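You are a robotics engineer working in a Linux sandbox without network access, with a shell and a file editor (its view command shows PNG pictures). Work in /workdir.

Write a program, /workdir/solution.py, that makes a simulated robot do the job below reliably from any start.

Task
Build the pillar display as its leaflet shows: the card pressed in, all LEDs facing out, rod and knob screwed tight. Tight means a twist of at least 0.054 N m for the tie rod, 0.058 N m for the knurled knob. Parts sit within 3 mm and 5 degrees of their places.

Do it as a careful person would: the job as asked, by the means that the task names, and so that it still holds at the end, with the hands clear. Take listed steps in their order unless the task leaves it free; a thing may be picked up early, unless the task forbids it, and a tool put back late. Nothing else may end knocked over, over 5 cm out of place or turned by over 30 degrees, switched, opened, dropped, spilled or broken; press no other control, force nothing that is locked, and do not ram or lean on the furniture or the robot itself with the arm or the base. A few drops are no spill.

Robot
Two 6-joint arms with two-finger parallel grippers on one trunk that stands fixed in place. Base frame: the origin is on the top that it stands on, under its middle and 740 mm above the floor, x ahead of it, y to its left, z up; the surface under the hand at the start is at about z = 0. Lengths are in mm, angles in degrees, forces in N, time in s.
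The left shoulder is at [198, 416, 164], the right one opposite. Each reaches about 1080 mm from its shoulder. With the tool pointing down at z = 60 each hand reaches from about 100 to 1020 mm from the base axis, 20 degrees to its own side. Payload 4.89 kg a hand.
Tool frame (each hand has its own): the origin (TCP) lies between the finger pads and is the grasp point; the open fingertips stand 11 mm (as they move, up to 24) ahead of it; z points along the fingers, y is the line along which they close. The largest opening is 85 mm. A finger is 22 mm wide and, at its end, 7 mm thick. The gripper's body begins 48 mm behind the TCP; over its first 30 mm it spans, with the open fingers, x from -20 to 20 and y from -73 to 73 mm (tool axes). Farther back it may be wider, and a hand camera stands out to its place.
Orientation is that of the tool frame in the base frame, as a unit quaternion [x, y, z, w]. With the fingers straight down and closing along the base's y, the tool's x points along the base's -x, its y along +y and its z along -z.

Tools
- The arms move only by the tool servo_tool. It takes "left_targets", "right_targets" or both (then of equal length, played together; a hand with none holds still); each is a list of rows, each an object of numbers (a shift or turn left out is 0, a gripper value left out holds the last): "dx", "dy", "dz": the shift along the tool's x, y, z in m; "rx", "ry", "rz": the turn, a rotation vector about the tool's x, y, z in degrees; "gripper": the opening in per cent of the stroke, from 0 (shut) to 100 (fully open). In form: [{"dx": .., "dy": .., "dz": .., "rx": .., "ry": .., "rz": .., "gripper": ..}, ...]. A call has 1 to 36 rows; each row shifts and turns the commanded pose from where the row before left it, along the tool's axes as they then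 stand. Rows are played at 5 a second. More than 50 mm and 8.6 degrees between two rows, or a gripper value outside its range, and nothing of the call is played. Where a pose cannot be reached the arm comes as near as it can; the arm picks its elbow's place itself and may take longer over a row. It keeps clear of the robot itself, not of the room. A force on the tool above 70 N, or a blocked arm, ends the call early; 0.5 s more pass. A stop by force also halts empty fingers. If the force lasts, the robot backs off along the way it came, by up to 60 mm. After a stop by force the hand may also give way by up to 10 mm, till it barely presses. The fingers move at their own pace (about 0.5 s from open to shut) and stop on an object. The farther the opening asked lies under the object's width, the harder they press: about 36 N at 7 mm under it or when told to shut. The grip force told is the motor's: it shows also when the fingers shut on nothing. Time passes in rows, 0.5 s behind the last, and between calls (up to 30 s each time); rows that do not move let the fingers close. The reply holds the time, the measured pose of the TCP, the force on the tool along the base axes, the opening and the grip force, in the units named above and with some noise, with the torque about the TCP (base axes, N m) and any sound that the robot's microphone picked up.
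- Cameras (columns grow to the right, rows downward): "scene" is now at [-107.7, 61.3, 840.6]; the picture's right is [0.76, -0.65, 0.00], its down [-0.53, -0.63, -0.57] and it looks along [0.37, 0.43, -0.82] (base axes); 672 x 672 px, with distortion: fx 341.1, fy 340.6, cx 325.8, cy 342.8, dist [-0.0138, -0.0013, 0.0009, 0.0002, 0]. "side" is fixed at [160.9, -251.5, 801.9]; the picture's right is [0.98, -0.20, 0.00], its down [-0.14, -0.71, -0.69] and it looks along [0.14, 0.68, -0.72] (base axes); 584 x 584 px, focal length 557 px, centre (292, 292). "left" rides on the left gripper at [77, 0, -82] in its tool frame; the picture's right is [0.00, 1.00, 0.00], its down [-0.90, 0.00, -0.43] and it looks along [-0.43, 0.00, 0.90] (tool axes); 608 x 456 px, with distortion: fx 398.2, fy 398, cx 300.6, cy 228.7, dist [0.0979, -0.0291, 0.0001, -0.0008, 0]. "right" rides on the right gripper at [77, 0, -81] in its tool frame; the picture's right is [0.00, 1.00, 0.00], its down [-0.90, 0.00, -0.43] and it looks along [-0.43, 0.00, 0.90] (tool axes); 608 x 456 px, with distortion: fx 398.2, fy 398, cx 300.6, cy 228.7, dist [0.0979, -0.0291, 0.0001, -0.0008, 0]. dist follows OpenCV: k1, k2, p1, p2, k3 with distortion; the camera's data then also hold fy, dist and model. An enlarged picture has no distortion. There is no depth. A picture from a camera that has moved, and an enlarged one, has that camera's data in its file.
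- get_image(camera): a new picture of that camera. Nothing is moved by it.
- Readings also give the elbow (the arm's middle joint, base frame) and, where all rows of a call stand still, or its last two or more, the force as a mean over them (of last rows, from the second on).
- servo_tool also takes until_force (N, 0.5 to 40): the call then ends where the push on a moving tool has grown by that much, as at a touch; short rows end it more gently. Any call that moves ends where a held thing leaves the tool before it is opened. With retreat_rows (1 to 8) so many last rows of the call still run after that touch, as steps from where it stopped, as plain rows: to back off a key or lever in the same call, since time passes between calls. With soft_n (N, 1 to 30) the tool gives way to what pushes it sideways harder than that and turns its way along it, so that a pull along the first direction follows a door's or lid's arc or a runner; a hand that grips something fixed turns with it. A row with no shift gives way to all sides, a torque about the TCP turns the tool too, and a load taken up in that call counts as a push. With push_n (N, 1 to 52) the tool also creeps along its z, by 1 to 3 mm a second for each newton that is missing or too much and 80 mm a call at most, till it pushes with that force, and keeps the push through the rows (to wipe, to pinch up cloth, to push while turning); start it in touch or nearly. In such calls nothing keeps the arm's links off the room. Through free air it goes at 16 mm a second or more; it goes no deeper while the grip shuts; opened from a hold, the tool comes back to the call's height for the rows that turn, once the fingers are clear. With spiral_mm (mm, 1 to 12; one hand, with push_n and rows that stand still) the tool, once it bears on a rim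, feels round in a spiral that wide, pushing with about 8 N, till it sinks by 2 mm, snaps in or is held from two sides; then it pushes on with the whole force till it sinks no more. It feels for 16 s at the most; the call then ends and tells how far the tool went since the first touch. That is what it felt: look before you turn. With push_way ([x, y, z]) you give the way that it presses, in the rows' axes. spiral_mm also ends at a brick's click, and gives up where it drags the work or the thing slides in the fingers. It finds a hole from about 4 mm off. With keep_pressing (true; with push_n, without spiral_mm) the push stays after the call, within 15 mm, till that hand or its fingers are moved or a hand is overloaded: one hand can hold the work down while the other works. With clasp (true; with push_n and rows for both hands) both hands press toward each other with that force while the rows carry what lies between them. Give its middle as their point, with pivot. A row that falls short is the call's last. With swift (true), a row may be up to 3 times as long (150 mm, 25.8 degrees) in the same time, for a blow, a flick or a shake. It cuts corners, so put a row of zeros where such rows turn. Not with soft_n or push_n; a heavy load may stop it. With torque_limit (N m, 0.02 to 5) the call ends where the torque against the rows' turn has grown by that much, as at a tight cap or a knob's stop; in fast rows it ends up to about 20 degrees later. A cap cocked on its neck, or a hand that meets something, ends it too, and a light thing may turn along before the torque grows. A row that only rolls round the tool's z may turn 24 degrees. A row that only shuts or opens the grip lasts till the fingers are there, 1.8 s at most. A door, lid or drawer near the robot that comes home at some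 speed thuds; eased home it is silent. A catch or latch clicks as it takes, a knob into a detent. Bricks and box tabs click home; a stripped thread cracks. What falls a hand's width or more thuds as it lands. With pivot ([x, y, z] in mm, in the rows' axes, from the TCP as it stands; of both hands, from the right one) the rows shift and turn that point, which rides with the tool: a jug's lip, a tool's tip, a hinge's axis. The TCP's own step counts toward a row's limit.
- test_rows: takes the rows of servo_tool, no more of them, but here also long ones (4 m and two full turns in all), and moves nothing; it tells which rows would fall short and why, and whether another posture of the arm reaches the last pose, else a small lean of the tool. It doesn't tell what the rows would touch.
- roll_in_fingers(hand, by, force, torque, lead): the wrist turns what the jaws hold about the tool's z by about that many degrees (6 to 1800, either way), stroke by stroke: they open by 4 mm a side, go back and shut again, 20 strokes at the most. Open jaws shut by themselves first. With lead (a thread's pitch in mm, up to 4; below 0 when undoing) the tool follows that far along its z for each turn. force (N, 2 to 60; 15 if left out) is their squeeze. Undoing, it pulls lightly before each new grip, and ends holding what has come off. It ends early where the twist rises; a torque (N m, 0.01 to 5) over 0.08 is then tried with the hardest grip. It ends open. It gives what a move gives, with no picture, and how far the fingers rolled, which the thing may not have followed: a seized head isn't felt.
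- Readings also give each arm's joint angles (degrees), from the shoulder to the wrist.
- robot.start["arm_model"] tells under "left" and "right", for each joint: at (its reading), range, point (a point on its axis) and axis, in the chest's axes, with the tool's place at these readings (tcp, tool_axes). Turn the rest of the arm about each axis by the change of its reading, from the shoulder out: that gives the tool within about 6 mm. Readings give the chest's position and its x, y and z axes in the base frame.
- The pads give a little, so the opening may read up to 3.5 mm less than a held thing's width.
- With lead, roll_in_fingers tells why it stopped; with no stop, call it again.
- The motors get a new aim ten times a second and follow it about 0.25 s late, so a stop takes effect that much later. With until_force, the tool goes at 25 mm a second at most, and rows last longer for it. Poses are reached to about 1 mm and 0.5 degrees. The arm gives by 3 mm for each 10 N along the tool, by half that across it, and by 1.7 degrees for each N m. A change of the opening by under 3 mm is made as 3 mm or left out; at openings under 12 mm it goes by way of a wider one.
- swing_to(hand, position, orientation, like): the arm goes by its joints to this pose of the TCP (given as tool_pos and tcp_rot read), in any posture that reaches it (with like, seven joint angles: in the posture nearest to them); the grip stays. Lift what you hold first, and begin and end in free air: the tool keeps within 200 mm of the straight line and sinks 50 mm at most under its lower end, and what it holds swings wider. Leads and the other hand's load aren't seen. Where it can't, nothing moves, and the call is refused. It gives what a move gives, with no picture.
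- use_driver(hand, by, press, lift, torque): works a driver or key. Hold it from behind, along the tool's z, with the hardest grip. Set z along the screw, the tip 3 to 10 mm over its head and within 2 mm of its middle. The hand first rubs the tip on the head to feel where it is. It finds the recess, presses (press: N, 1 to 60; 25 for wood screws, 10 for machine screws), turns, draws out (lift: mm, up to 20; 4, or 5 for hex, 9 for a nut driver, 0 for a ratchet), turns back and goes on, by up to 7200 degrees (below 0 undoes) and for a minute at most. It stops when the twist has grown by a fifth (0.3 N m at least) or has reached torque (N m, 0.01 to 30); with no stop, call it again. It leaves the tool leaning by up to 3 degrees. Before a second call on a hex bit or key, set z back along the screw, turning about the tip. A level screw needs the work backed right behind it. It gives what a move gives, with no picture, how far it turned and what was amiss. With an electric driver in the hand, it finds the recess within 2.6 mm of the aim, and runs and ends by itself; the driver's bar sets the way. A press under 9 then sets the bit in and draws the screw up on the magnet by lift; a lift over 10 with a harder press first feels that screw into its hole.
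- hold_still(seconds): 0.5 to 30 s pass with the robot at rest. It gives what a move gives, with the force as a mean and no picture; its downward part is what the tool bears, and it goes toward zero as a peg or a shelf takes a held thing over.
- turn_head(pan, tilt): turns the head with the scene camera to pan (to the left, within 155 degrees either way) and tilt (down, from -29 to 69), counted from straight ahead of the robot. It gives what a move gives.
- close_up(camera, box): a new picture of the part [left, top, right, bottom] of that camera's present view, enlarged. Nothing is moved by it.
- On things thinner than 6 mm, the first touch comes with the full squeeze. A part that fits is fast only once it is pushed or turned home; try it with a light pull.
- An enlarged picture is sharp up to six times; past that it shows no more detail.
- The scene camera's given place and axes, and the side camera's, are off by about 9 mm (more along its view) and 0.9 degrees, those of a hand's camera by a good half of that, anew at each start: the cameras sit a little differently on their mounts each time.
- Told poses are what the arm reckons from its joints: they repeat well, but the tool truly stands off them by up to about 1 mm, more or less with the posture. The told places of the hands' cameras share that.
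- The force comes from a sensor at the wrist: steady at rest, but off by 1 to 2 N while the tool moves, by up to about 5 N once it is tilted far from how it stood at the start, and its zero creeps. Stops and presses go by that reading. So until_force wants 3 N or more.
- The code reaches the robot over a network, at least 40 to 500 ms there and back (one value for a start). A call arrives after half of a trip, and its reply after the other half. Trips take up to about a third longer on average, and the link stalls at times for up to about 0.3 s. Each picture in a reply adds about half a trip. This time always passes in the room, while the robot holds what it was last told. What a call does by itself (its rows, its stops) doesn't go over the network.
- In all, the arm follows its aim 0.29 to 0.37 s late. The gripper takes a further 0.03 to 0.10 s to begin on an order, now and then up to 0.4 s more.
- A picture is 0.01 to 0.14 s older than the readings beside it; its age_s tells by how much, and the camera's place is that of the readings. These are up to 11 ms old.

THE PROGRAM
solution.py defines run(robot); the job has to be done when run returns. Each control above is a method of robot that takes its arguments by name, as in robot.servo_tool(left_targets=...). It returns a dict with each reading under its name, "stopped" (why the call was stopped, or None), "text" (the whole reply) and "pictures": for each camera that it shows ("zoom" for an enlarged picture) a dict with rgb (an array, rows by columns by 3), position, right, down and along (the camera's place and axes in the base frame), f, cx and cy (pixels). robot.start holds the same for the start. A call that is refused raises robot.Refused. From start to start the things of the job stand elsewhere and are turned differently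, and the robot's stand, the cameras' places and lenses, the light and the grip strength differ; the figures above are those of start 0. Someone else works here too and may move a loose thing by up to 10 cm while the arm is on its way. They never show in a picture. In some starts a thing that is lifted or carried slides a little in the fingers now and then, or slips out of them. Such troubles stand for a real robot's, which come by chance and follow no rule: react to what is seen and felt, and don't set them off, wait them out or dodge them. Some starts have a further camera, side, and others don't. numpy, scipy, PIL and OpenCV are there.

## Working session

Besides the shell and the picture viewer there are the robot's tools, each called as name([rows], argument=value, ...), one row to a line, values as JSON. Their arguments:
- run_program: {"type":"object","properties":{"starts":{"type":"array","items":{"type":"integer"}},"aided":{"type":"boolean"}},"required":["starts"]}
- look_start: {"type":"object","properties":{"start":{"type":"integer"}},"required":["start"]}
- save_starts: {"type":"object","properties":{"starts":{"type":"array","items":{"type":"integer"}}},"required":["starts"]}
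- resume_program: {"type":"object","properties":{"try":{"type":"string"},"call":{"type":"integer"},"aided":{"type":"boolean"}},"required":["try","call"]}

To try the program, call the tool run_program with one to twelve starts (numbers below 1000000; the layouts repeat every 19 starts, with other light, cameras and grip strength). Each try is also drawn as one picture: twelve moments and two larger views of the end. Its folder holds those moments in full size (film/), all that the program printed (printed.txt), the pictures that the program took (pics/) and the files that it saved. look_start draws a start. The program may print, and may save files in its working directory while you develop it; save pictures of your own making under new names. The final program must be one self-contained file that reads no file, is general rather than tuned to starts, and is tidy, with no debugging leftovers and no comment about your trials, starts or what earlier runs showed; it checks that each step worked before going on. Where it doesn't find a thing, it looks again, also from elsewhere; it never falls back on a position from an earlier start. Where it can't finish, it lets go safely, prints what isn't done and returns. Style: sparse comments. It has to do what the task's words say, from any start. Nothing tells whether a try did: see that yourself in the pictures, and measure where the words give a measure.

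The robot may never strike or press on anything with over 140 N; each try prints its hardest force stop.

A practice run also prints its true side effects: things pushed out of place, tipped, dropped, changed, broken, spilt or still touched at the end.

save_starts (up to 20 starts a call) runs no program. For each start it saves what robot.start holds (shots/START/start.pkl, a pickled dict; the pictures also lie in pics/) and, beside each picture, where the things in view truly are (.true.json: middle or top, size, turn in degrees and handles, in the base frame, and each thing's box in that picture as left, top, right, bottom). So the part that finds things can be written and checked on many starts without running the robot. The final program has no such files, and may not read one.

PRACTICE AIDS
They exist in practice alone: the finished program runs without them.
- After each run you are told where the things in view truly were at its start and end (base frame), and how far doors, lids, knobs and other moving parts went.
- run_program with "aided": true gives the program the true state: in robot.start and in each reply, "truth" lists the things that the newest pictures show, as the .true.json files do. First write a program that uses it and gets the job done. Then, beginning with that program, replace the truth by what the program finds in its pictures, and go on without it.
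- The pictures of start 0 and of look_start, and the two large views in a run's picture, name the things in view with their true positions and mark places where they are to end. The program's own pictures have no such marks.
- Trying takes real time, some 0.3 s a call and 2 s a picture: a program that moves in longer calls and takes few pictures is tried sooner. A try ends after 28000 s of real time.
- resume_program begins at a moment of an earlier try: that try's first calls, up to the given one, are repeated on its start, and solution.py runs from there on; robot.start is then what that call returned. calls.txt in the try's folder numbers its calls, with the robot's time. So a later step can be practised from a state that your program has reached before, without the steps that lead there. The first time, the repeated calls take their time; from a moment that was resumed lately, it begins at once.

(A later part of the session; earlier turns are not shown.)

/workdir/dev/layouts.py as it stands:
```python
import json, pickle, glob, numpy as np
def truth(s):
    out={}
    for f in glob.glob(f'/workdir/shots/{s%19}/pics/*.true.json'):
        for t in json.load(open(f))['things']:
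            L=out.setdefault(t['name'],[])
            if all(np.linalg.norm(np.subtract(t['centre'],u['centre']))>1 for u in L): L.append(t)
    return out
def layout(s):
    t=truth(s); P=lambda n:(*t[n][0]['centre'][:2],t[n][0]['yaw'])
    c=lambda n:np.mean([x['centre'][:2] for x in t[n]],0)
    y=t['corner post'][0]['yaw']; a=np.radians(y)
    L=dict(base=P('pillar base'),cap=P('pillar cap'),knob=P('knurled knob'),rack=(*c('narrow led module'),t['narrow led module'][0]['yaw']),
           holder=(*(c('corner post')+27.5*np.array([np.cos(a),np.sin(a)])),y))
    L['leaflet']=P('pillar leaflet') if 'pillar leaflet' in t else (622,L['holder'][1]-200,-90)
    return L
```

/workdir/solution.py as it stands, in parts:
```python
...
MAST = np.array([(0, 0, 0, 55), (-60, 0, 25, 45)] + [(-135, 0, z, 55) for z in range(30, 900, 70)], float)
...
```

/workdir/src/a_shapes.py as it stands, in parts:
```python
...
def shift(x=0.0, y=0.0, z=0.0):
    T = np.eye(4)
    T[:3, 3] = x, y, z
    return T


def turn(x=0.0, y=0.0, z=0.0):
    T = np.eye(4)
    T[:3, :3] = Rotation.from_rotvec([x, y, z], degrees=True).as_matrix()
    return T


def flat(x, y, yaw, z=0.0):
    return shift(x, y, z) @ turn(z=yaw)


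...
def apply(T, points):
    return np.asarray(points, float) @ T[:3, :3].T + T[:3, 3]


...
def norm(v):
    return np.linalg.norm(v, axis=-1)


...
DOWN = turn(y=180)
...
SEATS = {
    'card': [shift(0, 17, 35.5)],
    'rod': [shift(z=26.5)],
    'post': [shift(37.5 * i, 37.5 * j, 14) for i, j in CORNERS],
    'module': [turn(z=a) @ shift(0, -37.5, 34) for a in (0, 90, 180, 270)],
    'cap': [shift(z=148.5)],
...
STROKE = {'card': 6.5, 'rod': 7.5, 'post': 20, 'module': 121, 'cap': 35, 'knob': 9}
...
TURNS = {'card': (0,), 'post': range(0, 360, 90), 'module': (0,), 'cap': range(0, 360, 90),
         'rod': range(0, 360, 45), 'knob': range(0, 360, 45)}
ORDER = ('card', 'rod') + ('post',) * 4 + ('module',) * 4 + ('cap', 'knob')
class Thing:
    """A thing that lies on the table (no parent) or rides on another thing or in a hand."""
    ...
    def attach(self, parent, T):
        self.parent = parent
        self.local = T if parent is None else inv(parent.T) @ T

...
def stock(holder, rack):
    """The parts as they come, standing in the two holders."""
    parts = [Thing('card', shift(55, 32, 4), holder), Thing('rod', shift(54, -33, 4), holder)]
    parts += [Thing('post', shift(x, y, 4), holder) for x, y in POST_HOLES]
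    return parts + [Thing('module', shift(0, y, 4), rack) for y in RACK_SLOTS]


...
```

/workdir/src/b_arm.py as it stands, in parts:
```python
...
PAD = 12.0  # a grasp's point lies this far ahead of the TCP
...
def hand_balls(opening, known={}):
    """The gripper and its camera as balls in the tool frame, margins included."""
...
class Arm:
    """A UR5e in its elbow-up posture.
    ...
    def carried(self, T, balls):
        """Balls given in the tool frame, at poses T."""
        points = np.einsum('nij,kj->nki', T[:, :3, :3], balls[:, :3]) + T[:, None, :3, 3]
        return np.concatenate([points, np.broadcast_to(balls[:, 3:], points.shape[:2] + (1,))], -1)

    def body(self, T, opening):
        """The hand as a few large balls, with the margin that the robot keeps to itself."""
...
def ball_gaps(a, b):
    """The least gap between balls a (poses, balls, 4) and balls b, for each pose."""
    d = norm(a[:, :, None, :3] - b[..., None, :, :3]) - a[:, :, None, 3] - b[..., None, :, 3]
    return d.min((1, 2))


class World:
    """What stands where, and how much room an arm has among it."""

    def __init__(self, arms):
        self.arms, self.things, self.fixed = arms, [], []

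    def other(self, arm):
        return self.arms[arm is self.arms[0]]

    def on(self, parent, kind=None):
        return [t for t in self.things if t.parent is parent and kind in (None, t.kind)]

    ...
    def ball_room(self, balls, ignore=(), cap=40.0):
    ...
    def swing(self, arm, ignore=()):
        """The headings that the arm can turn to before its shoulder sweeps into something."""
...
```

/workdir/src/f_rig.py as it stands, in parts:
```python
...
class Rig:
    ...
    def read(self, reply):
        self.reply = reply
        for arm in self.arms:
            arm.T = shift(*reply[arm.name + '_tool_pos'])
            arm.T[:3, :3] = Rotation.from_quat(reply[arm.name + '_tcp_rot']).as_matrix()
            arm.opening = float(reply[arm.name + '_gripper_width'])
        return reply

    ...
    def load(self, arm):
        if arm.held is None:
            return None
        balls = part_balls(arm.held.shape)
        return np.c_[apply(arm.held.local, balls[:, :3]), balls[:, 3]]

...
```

```bash
cd /workdir && cat > src/c_plan.py <<'E'


# ---------------------------------------------------------------- choosing grasps

SPARE, LOOSE = 18.0, 8.0  # the opening over a part's width when taking it and when letting go


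class Grasp:
    """Where the tool is in a part's frame."""

    def __init__(self, yaw, tilt, height, width, aside=0.0, cost=0.0, y=0.0):
        self.G = shift(0, y, height) @ turn(z=yaw) @ shift(aside) @ DOWN @ turn(y=tilt) @ shift(z=-PAD)
        self.width = width
        self.cost = cost + (tilt / 15) ** 2 + abs(aside) / 10


def above(floor, tilt):
    """The grasp's height at which the lower corner of a tilted finger is at floor."""
    t = math.radians(abs(tilt))
    return floor + 12.5 * math.cos(t) + 11 * math.sin(t)


def grasps(kind, to_seat=True):
    halves, quarters, eighths = (0, 180), range(0, 360, 90), range(0, 360, 45)
    if kind == 'card':
        return [Grasp(a, t, h, 7, cost=(h - 46) / 4) for a in halves for t in (0, 20, -20, 32, -32) for h in (46, 52)]
    if kind == 'rod':
        return [Grasp(a, 0, 108, 12) for a in eighths]
    if kind == 'post':
        return [Grasp(a, t, 121, 15) for a in quarters for t in (0, 15, -15, 28, -28, 42)]
    if kind == 'module':
        return [Grasp(a, t, 106, 13, math.copysign(s, t), 3 * (t > 0), 0.5) for a in halves
                for t in (-16, -22, 22, -32, 32, -42, 42) for s in (4, 10)]
    if kind == 'cap':
        return [Grasp(a, t, above(13.5, t), 34) for a in quarters for t in (0, 14, -14, 28, -28, 42, -42)]
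    if kind == 'knob':
        return [Grasp(a, t, above(2, t), 28) for a in eighths for t in ((0,) if to_seat else (0, 20, -20, 38, -38))]
    return [Grasp(a, t, above(35.5, t), 9, y=17) for a in halves for t in (0, 15, -15, 30, -30, 42)]


def raised(T, height):
    return shift(z=height) @ T


class Option:
    """An arm and a grasp that take a part to a seat on a parent, or to a place on the table."""

    def __init__(self, cost, part, arm, grasp, parent, seat):
        self.cost, self.part, self.arm, self.grasp, self.parent, self.seat = cost, part, arm, grasp, parent, seat

    @property
    def target(self):
        return self.seat if self.parent is None else self.parent.T @ self.seat


def cheapest(options):
    return min(filter(None, options), key=lambda o: o.cost, default=None)


class Planner:
    def __init__(self, world):
        self.world = world

    def rate(self, arm, strokes, opening, ignore=(), load=None):
        """The cost of each stroke (a list of poses); infinite where it cannot be made."""
        T = np.array(strokes)
        config, cost = arm.config(T), np.full(len(T), np.inf)
        low, high = self.world.swing(arm, ignore)
        live = (config[..., 0].min(1) >= low) & (config[..., 0].max(1) <= high)
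        if live.any():
            room = self.world.room(arm, T[live], opening, ignore, load).reshape(live.sum(), -1).min(1)
            reach, roll = config[live, 0, 1], config[live, 0, 5]
            cost[live] = np.where(room < 0, np.inf, np.maximum(8 - room, 0) ** 2 / 12 + (roll / 2.2) ** 2
                                  + np.maximum(np.abs(reach - 450) - 200, 0) / 60)
        return cost

    def best(self, part, parent, seats, choices, stroke, extra=None):
        """The best way to take a part and lower it by stroke to one of the seats, or None."""
        frame, best = np.eye(4) if parent is None else parent.T, None
        extra = np.zeros(len(seats)) if extra is None else extra
        rises = sorted({0, min(stroke, 18), min(stroke, 45), stroke + 14})
        for arm in self.world.arms:
            picks = self.rate(arm, [[raised(part.T @ g.G, h) for h in (0, 36)] for g in choices],
                              choices[0].width + SPARE, [part])
            picks += [g.cost + 4 * (not arm.calibrated) for g in choices]
            for k in np.argsort(picks):
                if picks[k] + extra.min() + 0.5 >= (best.cost if best else np.inf):
                    break
                g = choices[k]
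                strokes = [[raised(frame @ S @ g.G, h) for h in rises] for S in seats]
                costs = picks[k] + extra + self.rate(arm, strokes, g.width + LOOSE, [part])
                if costs.min() < (best.cost if best else np.inf):
                    best = Option(costs.min(), part, arm, g, parent, seats[costs.argmin()])
        return best

    def inset(self, T):
        """How near a place is to a shoulder; what stands there is in the way, so it goes first and comes last."""
        return max(0.0, 330 - min(norm(T[:2, 3] - arm.foot[:2]) for arm in self.world.arms))

    def to_base(self, part, base):
        taken = [t.local[:3, 3] for t in self.world.on(base, part.kind)]
        seats = [S @ turn(z=a) for S in SEATS[part.kind] if all(norm(S[:3, 3] - p) > 10 for p in taken)
                 for a in TURNS[part.kind]]
        extra = np.array([self.inset(base.T @ S) / 5 for S in seats])
        return self.best(part, base, seats, grasps(part.kind), STROKE[part.kind], extra - extra.min())

    def next_move(self, kind, base):
        """The best way to bring a part of this kind to the base, or None."""
        parts = [t for t in self.world.things if t.kind == kind and t.parent is not base]
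        for part in sorted(parts, key=lambda t: (t.parent is not None, -self.inset(t.T), t.T[0, 3])):
            option = self.to_base(part, base)
            if option:
                return option

    def relay(self, part, base, spots):
        """A way to set a part down at one of the spots, from where it can be taken to the base."""
        kept = part.local
        for spot in spots:
            seats = [flat(*spot, a) for a in range(0, 360, 45)]
            option = self.best(part, None, seats, grasps(part.kind, False), 0)
            if option:
                part.local = option.seat
                onward = self.to_base(part, base)
                part.local = kept
                if onward:
                    return option

    def drag(self, thing, offset):
        """A way to slide the base by its card slot, or the rack by a module, or None."""
        riders = self.world.on(thing)
        goal = shift(*offset) @ thing.T
        rim = np.array([e[0] + f * (e[1] - e[0]) for e in thing.shape.edges[:4] for f in np.arange(0, 1, 0.1)])
        rim = np.c_[rim[:, :2], np.full(len(rim), 9.0), np.full(len(rim), 1.0)]
        before, after = (self.world.ball_room(np.c_[apply(T, rim[:, :3]), rim[:, 3]][None], [thing] + riders)[0]
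                         for T in (thing.T, goal))
        if after < min(before, 6) or (thing.kind == 'base' and riders):
            return None
        handles = [thing] if thing.kind == 'base' else sorted(riders, key=lambda t: self.inset(t.T))
        for handle in handles:
            choices, options = grasps(handle.kind), []
            for arm in self.world.arms:
                here = [handle.T @ g.G for g in choices]
                costs = self.rate(arm, [[T, raised(T, 36)] for T in here], choices[0].width + SPARE, [handle])
                kept, thing.local = thing.local, goal
                costs += self.rate(arm, [[shift(*offset, h) @ T for h in (0, 36)] for T in here],
                                   choices[0].width + LOOSE, [handle])
                thing.local = kept
                options += [Option(c + g.cost + 4 * (not arm.calibrated), handle, arm, g, None, shift(*offset) @ handle.T)
                            for c, g in zip(costs, choices) if c < np.inf]
            if options:
                return cheapest(options)

    def rehearse(self, base, kinds):
        """How many parts of these kinds can be brought to the base in turn; a part on the table may be relayed."""
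        things, arms = self.world.things, self.world.arms
        kept, count = ([(t.parent, t.local) for t in things], [arm.T for arm in arms]), 0
        for kind in kinds:
            if kind in ('cap', 'knob'):
                ghost = Thing(kind, base.T @ SEATS[kind][0])
                option = self.to_base(ghost, base)
                ghost = [t for t in things if t.kind == kind]
            else:
                option = self.next_move(kind, base)
                ghost = [option.part] if option else []
            if option is None:
                break
            for part in ghost:
                part.attach(base, option.target)
            option.arm.T, count = option.target @ option.grasp.G, count + 1
        for thing, (parent, local) in zip(things, kept[0]):
            thing.parent, thing.local = parent, local
        for arm, T in zip(arms, kept[1]):
            arm.T = T
        return count

    def make_room(self, base, rack, kinds):
        """The least offsets of the rack and the base with which the arms get at all seats and parts."""
        foot = min((arm.foot for arm in self.world.arms), key=lambda p: norm(base.T[:3, 3] - p))
        along = rack.T[:2, 1] * np.sign(rack.T[:2, 1] @ (rack.T[:3, 3] - foot)[:2])
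        bearing = math.degrees(math.atan2(*(base.T[:3, 3] - foot)[1::-1]))
        outward = [d * turn(z=bearing + a)[:2, 0] for d in (15, 30, 44) for a in (0, 35, -35, 65, -65)]
        offsets = [[np.zeros(2)] + [v for v in moves if self.drag(thing, v)]
                   for thing, moves in ((rack, [d * along for d in range(15, 106, 15)]), (base, outward))]
        kept, best = (rack.local, base.local), (-1, None)
        for pair in sorted(itertools.product(*offsets), key=lambda p: norm(p[0]) + 2.5 * norm(p[1])):
            rack.local, base.local = (shift(*v) @ T for v, T in zip(pair, kept))
            count = self.rehearse(base, kinds)
            best = max(best, (count, pair), key=lambda b: b[0])
            if count == len(kinds):
                break
        rack.local, base.local = kept
        return best[1]
E
python3 - <<'E'
p='/workdir/src/b_arm.py'; s=open(p).read()
s=s.replace('''    def on(self, parent, kind=None):''','''    def fence(self, leaflet, ends):
        """Takes in the walls, the leaflet and whatever stands beyond the kit on either side."""
        ys = [t.T[1, 3] for t in self.things] + [leaflet[1, 3]]
        spans = [(-210, 210), (-3000, min(ys) - leaflet[1, 3] - 260), (max(ys) - leaflet[1, 3] + 260, 3000)]
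        self.fixed = [(leaflet @ turn(y=35), np.array([[(0, a, -10), (60, b, 330)]], float)) for a, b in spans]
        self.fixed += [(leaflet, np.array([[(120, a, 0), (200, b, 170)]], float)) for a, b in spans[:1]]
        self.fixed += [(np.eye(4), np.array([b], float)) for b in (
            [(150, -3000, 0), (3000, min(ys) - 200, 75)], [(150, max(ys) + 200, 0), (3000, 3000, 75)])]
        self.fixed += walls(ends)

    def on(self, parent, kind=None):''')
s=s.replace('''class World:''','''def walls(ends):
    far, left, right = ends
    return [(np.eye(4), np.array([b], float)) for b in (
        [(far - 10, -3000, 0), (3000, 3000, 3000)], [(-3000, left + 20, 0), (3000, 3000, 3000)],
        [(-3000, -3000, 0), (3000, right - 20, 3000)])]


class World:''')
open(p,'w').write(s)
E
cat > dev/plan_test.py <<'E'
import sys,time,pickle; sys.path.insert(0,'/workdir/dev')
from layouts import *
exec(''.join(open(f'/workdir/src/{n}.py').read() for n in ('a_shapes','b_arm','c_plan')))
np.set_printoptions(precision=0,suppress=True)
def setup(s):
    L=layout(s); st=pickle.load(open(f'/workdir/shots/{s}/start.pkl','rb'))
    arms=[Arm('left',(60,420)),Arm('right',(60,-420))]
    for a in arms:
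        a.T=shift(*st[a.name+'_tool_pos']); a.T[:3,:3]=Rotation.from_quat(st[a.name+'_tcp_rot']).as_matrix()
    w=World(arms); th={k:Thing(k,flat(*L[k])) for k in ('base','holder','rack','cap','knob')}
    w.things=list(th.values())+stock(th['holder'],th['rack'])
    lx,ly,lyaw=L['leaflet']; w.fence(flat(lx,ly,lyaw+90)@shift(-97),(lx+120,L['holder'][1]+320,-1200))
    return w,th
if __name__=='__main__':
  for s in map(int,sys.argv[1:]):
    w,th=setup(s); p=Planner(w); t0=time.time(); out=[]; base=th['base']
    r,b=p.make_room(base,th['rack'],ORDER); t1=time.time()
    th['rack'].local=shift(*r)@th['rack'].local; base.local=shift(*b)@base.local
    for kind in ORDER:
        o=p.next_move(kind,base)
        if o is None:
            out.append(kind[0].upper()+'---'); continue
        o.part.attach(base,o.target); o.arm.calibrated=True; o.arm.T=o.target@o.grasp.G
        out.append(f"{kind[0]}{o.arm.name[0].upper()}{o.cost:.0f}/{math.degrees(math.acos(-o.grasp.G[2,2])):.0f}")
    print(s,f'{t1-t0:.0f}s {time.time()-t1:.0f}s',r,b,' '.join(out),flush=True)
E
export OMP_NUM_THREADS=1 OPENBLAS_NUM_THREADS=1; (python3 dev/plan_test.py 0 1 2 3 4 5 6 7 8 > /tmp/o1 2>&1 & python3 dev/plan_test.py 9 10 11 12 13 14 15 16 17 18 > /tmp/o2 2>&1; wait); cat /tmp/o1 /tmp/o2
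```

```text
0 3s 1s [0. 0.] [30.  5.] cL8/20 rL1/0 pL0/0 pL1/0 pL1/0 pL5/15 mL7/22 mL7/22 mL8/22 mL7/22 cL1/0 kL3/0
1 3s 1s [0. 0.] [0. 0.] cL8/20 rR4/0 pR1/0 pL1/0 pR0/0 pR0/0 mL5/22 mL6/22 mR6/22 mR6/22 cL3/14 kL2/0
2 2s 1s [0. 0.] [0. 0.] cR8/20 rR0/0 pR1/0 pR0/0 pR0/0 pR1/0 mR6/22 mR5/22 mR6/22 mR6/22 cR0/0 kR2/0
3 2s 2s [0. 0.] [0. 0.] cR11/20 rR2/0 pR3/15 pL4/0 pL1/0 pL2/0 mL6/22 mR6/22 mR7/22 mR5/22 cL0/0 kR2/0
4 2s 2s [0. 0.] [0. 0.] cR8/20 rR0/0 pR2/15 pR1/0 pR2/15 pR1/0 mR5/22 mR5/22 mR6/22 mR8/16 cR4/28 kR2/0
5 2s 1s [0. 0.] [0. 0.] cL8/20 rR4/0 pR0/0 pR1/0 pR0/0 pL1/15 mL5/22 mR5/22 mL6/22 mR6/22 cR4/28 kR2/0
6 2s 1s [15. -1.] [0. 0.] cL8/20 rL0/0 pL0/0 pL0/0 pL0/0 pL1/0 mL6/22 mL8/16 mL8/22 mL7/22 cL0/0 kL3/0
7 3s 1s [0. 0.] [0. 0.] cL8/20 rR4/0 pR0/0 pR0/0 pL0/0 pR0/0 mL4/22 mL5/22 mR6/22 mR7/16 cR2/14 kR2/0
8 2s 1s [59. 12.] [0. 0.] cL9/20 rL0/0 pL0/0 pL0/0 pL0/0 pL1/0 mL6/22 mL7/22 mL7/22 mL7/22 cL0/0 kL2/0
9 2s 1s [0. 0.] [0. 0.] cL8/20 rL0/0 pL0/0 pL0/0 pL0/0 pL0/0 mL5/22 mL6/22 mL6/22 mL6/22 cL0/0 kL2/0
10 2s 1s [15. -1.] [0. 0.] cL8/20 rL1/0 pL0/0 pL0/0 pL2/15 pL3/15 mL7/22 mL8/22 mL7/22 mL8/22 cL1/0 kL4/0
11 2s 1s [45. -6.] [0. 0.] cL9/20 rL1/0 pL1/0 pL1/0 pL1/0 pL5/15 mL7/22 mL7/22 mL7/22 mL8/22 cL2/14 kL4/0
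12 2s 1s [15. -1.] [0. 0.] cL8/20 rL0/0 pL0/0 pL0/0 pL0/0 pL0/0 mL5/22 mL6/22 mL6/22 mL6/22 cL0/0 K---
13 3s 2s [0. 0.] [0. 0.] cL8/20 rL2/0 pL0/0 pL0/0 pL1/15 pL2/15 mL6/22 mL8/22 mL8/22 mL9/22 cL1/14 kR6/0
14 2s 1s [0. 0.] [0. 0.] cL8/20 rL0/0 pL2/15 pL1/15 pL1/15 pL1/0 mL5/22 mL6/22 mL7/16 mL8/22 cL1/14 kL4/0
15 1s 1s [0. 0.] [0. 0.] C--- R--- pL18/28 pL14/42 pL24/42 P--- mL17/22 mL5/16 mL5/16 mL6/22 cL1/0 kL3/0
16 3s 2s [0. 0.] [0. 0.] cL8/20 rR4/0 pR0/0 pR0/0 pR0/0 pR0/0 mL8/22 mR7/22 mR6/22 mR6/22 cR0/0 kR2/0
17 3s 2s [0. 0.] [0. 0.] cL8/20 rL1/0 pL0/0 pL0/0 pL5/0 pL5/15 mL7/22 mL8/22 mL7/22 mL8/22 cL2/0 kL3/0
18 2s 1s [0. 0.] [0. 0.] cL9/20 rL0/0 pL1/0 pL1/15 pL0/0 pL0/0 mL6/22 mL6/22 mL7/22 mL6/22 cL0/0 kL2/0
```

```bash
cd /workdir && cat > /tmp/t.py <<'E'
import sys; sys.path.insert(0,'/workdir/dev')
from plan_test import *
w,th=setup(15); p=Planner(w); rack,base=th['rack'],th['base']
al=rack.T[:2,1]; k=rack.local
for d in range(15,106,15):
    o=p.drag(rack,d*al); rack.local=shift(*(d*al))@k
    print(d,o and (o.arm.name,round(o.cost)),np.degrees(w.swing(w.arms[0])),p.rehearse(base,ORDER)); rack.local=k
print(np.degrees(w.arms[0].config(base.T@shift(z=150)@DOWN)[0]))
for a in (39,0,74,-26):
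  for d in (15,30,44):
    o=p.drag(base,d*turn(z=a)[:2,0]); print(a,d,o and o.cost)
E
python3 /tmp/t.py
```

```text
15 ('left', 7) [-180.   46.] 0
30 ('left', 7) [-180.   52.] 0
45 ('left', 7) [-180.   59.] 0
60 ('left', 7) [-180.   68.] 0
75 ('left', 7) [-180.   79.] 0
90 ('left', 7) [-180.  180.] 0
105 None [-180.  180.] 0
73.16303423055624
39 15 None
39 30 None
39 44 None
0 15 None
0 30 None
0 44 None
74 15 None
74 30 None
74 44 None
-26 15 None
-26 30 None
-26 44 None
```

```bash
cd /workdir && cat > dev/why.py <<'E'
def why(w,arm,T,opening,ignore):
    T=np.array(T).reshape(-1,4,4)
    room,links=arm.links(T); whole=np.concatenate([links,arm.body(T,opening)],1); columns=np.concatenate([a.column for a in w.arms])
    d=dict(lim=room,self=ball_gaps(whole[:,22:],links[:,:10])+2,col=ball_gaps(whole[:,13:],columns),mast=ball_gaps(whole[:,3:],MAST),links=w.ball_room(links,ignore),hand=w.ball_room(arm.carried(T,hand_balls(opening)),ignore,20.),head=np.degrees(arm.config(T)[:,0]))
    for k,v in d.items(): print('   ',k,np.round(v).astype(int))
E
cat > /tmp/t.py <<'E'
import sys; sys.path.insert(0,'/workdir/dev')
from plan_test import *
exec(open('/workdir/dev/why.py').read())
np.set_printoptions(linewidth=200)
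w,th=setup(15); p=Planner(w); rack,base=th['rack'],th['base']
rack.local=shift(*(90*rack.T[:2,1]))@rack.local
card=[t for t in w.things if t.kind=='card'][0]
for P,o in ((card.T,25),(base.T@SEATS['card'][0],15)): print('--'); why(w,w.arms[0],[P@g.G for g in grasps('card')],o,[card])
E
python3 /tmp/t.py
```

```text
--
    lim [157 157 140 140 123 123 103 103 100 100 192 195 149 149 140 140 126 126 103 103]
    self [170 171 161 163 184 185 160 162 196 197 170 171 184 185 161 163 196 197 160 162]
    col [194 195 187 188 210 211 188 188 224 224 194 195 210 211 187 188 224 224 188 188]
    mast [254 254 234 233 277 276 225 224 290 290 254 254 277 276 234 233 290 290 225 224]
    links [40 40 40 40 40 40 40 40 32 38 40 40 40 40 40 40 32 38 40 40]
    hand [ -7  -7   3   5 -29 -29   6  12 -30 -27 -12  -7 -19 -13   3   5 -30 -26   6  12]
    head [44 44 32 32 53 53 26 26 58 58 44 44 53 53 32 32 58 58 26 26]
--
    lim [  1   1 -27 -22 -11 -11 -70 -64 -17 -17  44  49 111 115 -27 -22 149 152 -70 -64]
    self [ 56  60  -9  -3 104 105 -54 -48 125 126  35  36  71  72  -9  -3  95  97 -54 -48]
    col [ 61  66  -8  -3 125 128 -49 -45 146 148  61  66 125 126  -8  -3 144 144 -49 -45]
    mast [101  96  32  24 205 200  36  23 274 269 101  96 205 200  32  24 274 269  36  23]
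    links [27 27 39 39 22 22 40 40 20 20 27 27 22 22 39 39 20 20 40 40]
    hand [20 20 20 20 20 20 20 20 20 20 20 20 20 20 20 20 20 20 20 20]
    head [69 69 61 61 72 72 52 52 73 73 69 69 72 72 61 61 73 73 52 52]
```

```bash
cd /workdir && python3 - <<'E'
p='/workdir/src/c_plan.py'; s=open(p).read()
a=s.index("        offsets = [[np.zeros(2)]")
s=s[:a]+'''        still = [np.zeros(2)]
        pairs = itertools.product(still + [d * along for d in range(15, 106, 15) if self.drag(rack, d * along)],
                                  still + outward)
        kept, best = (rack.local, base.local), (-1, None)
        for pair in sorted(pairs, key=lambda p: norm(p[0]) + 2.5 * norm(p[1])):
            rack.local, base.local = shift(*pair[0]) @ kept[0], kept[1]
            if pair[1].any() and not self.drag(base, pair[1]):
                continue
            base.local = shift(*pair[1]) @ kept[1]
            best = max(best, (self.rehearse(base, kinds), pair), key=lambda b: b[0])
            if best[0] == len(kinds):
                break
        rack.local, base.local = kept
        return best[1]
'''
s=s.replace("for t in (0, 20, -20, 32, -32) for h in (46, 52)]","for t in (0, 16, -16, 22, -22, 32, -32)\n                for h in (46, 52)]")
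open(p,'w').write(s)
E
export OMP_NUM_THREADS=1 OPENBLAS_NUM_THREADS=1; python3 dev/plan_test.py 15 8 0
```

```text
15 4s 1s [73. 18.] [12.  9.] cL16/16 rL1/0 pL0/0 pL2/0 pL5/15 pL6/15 mL7/22 mL8/22 mL7/22 mL8/22 cL1/0 kL3/0
8 2s 1s [59. 12.] [0. 0.] cL8/22 rL0/0 pL0/0 pL0/0 pL0/0 pL1/0 mL6/22 mL7/22 mL7/22 mL7/22 cL0/0 kL2/0
0 4s 1s [0. 0.] [30.  5.] cL7/22 rL1/0 pL0/0 pL1/0 pL1/0 pL5/15 mL7/22 mL7/22 mL8/22 mL7/22 cL1/0 kL3/0
```

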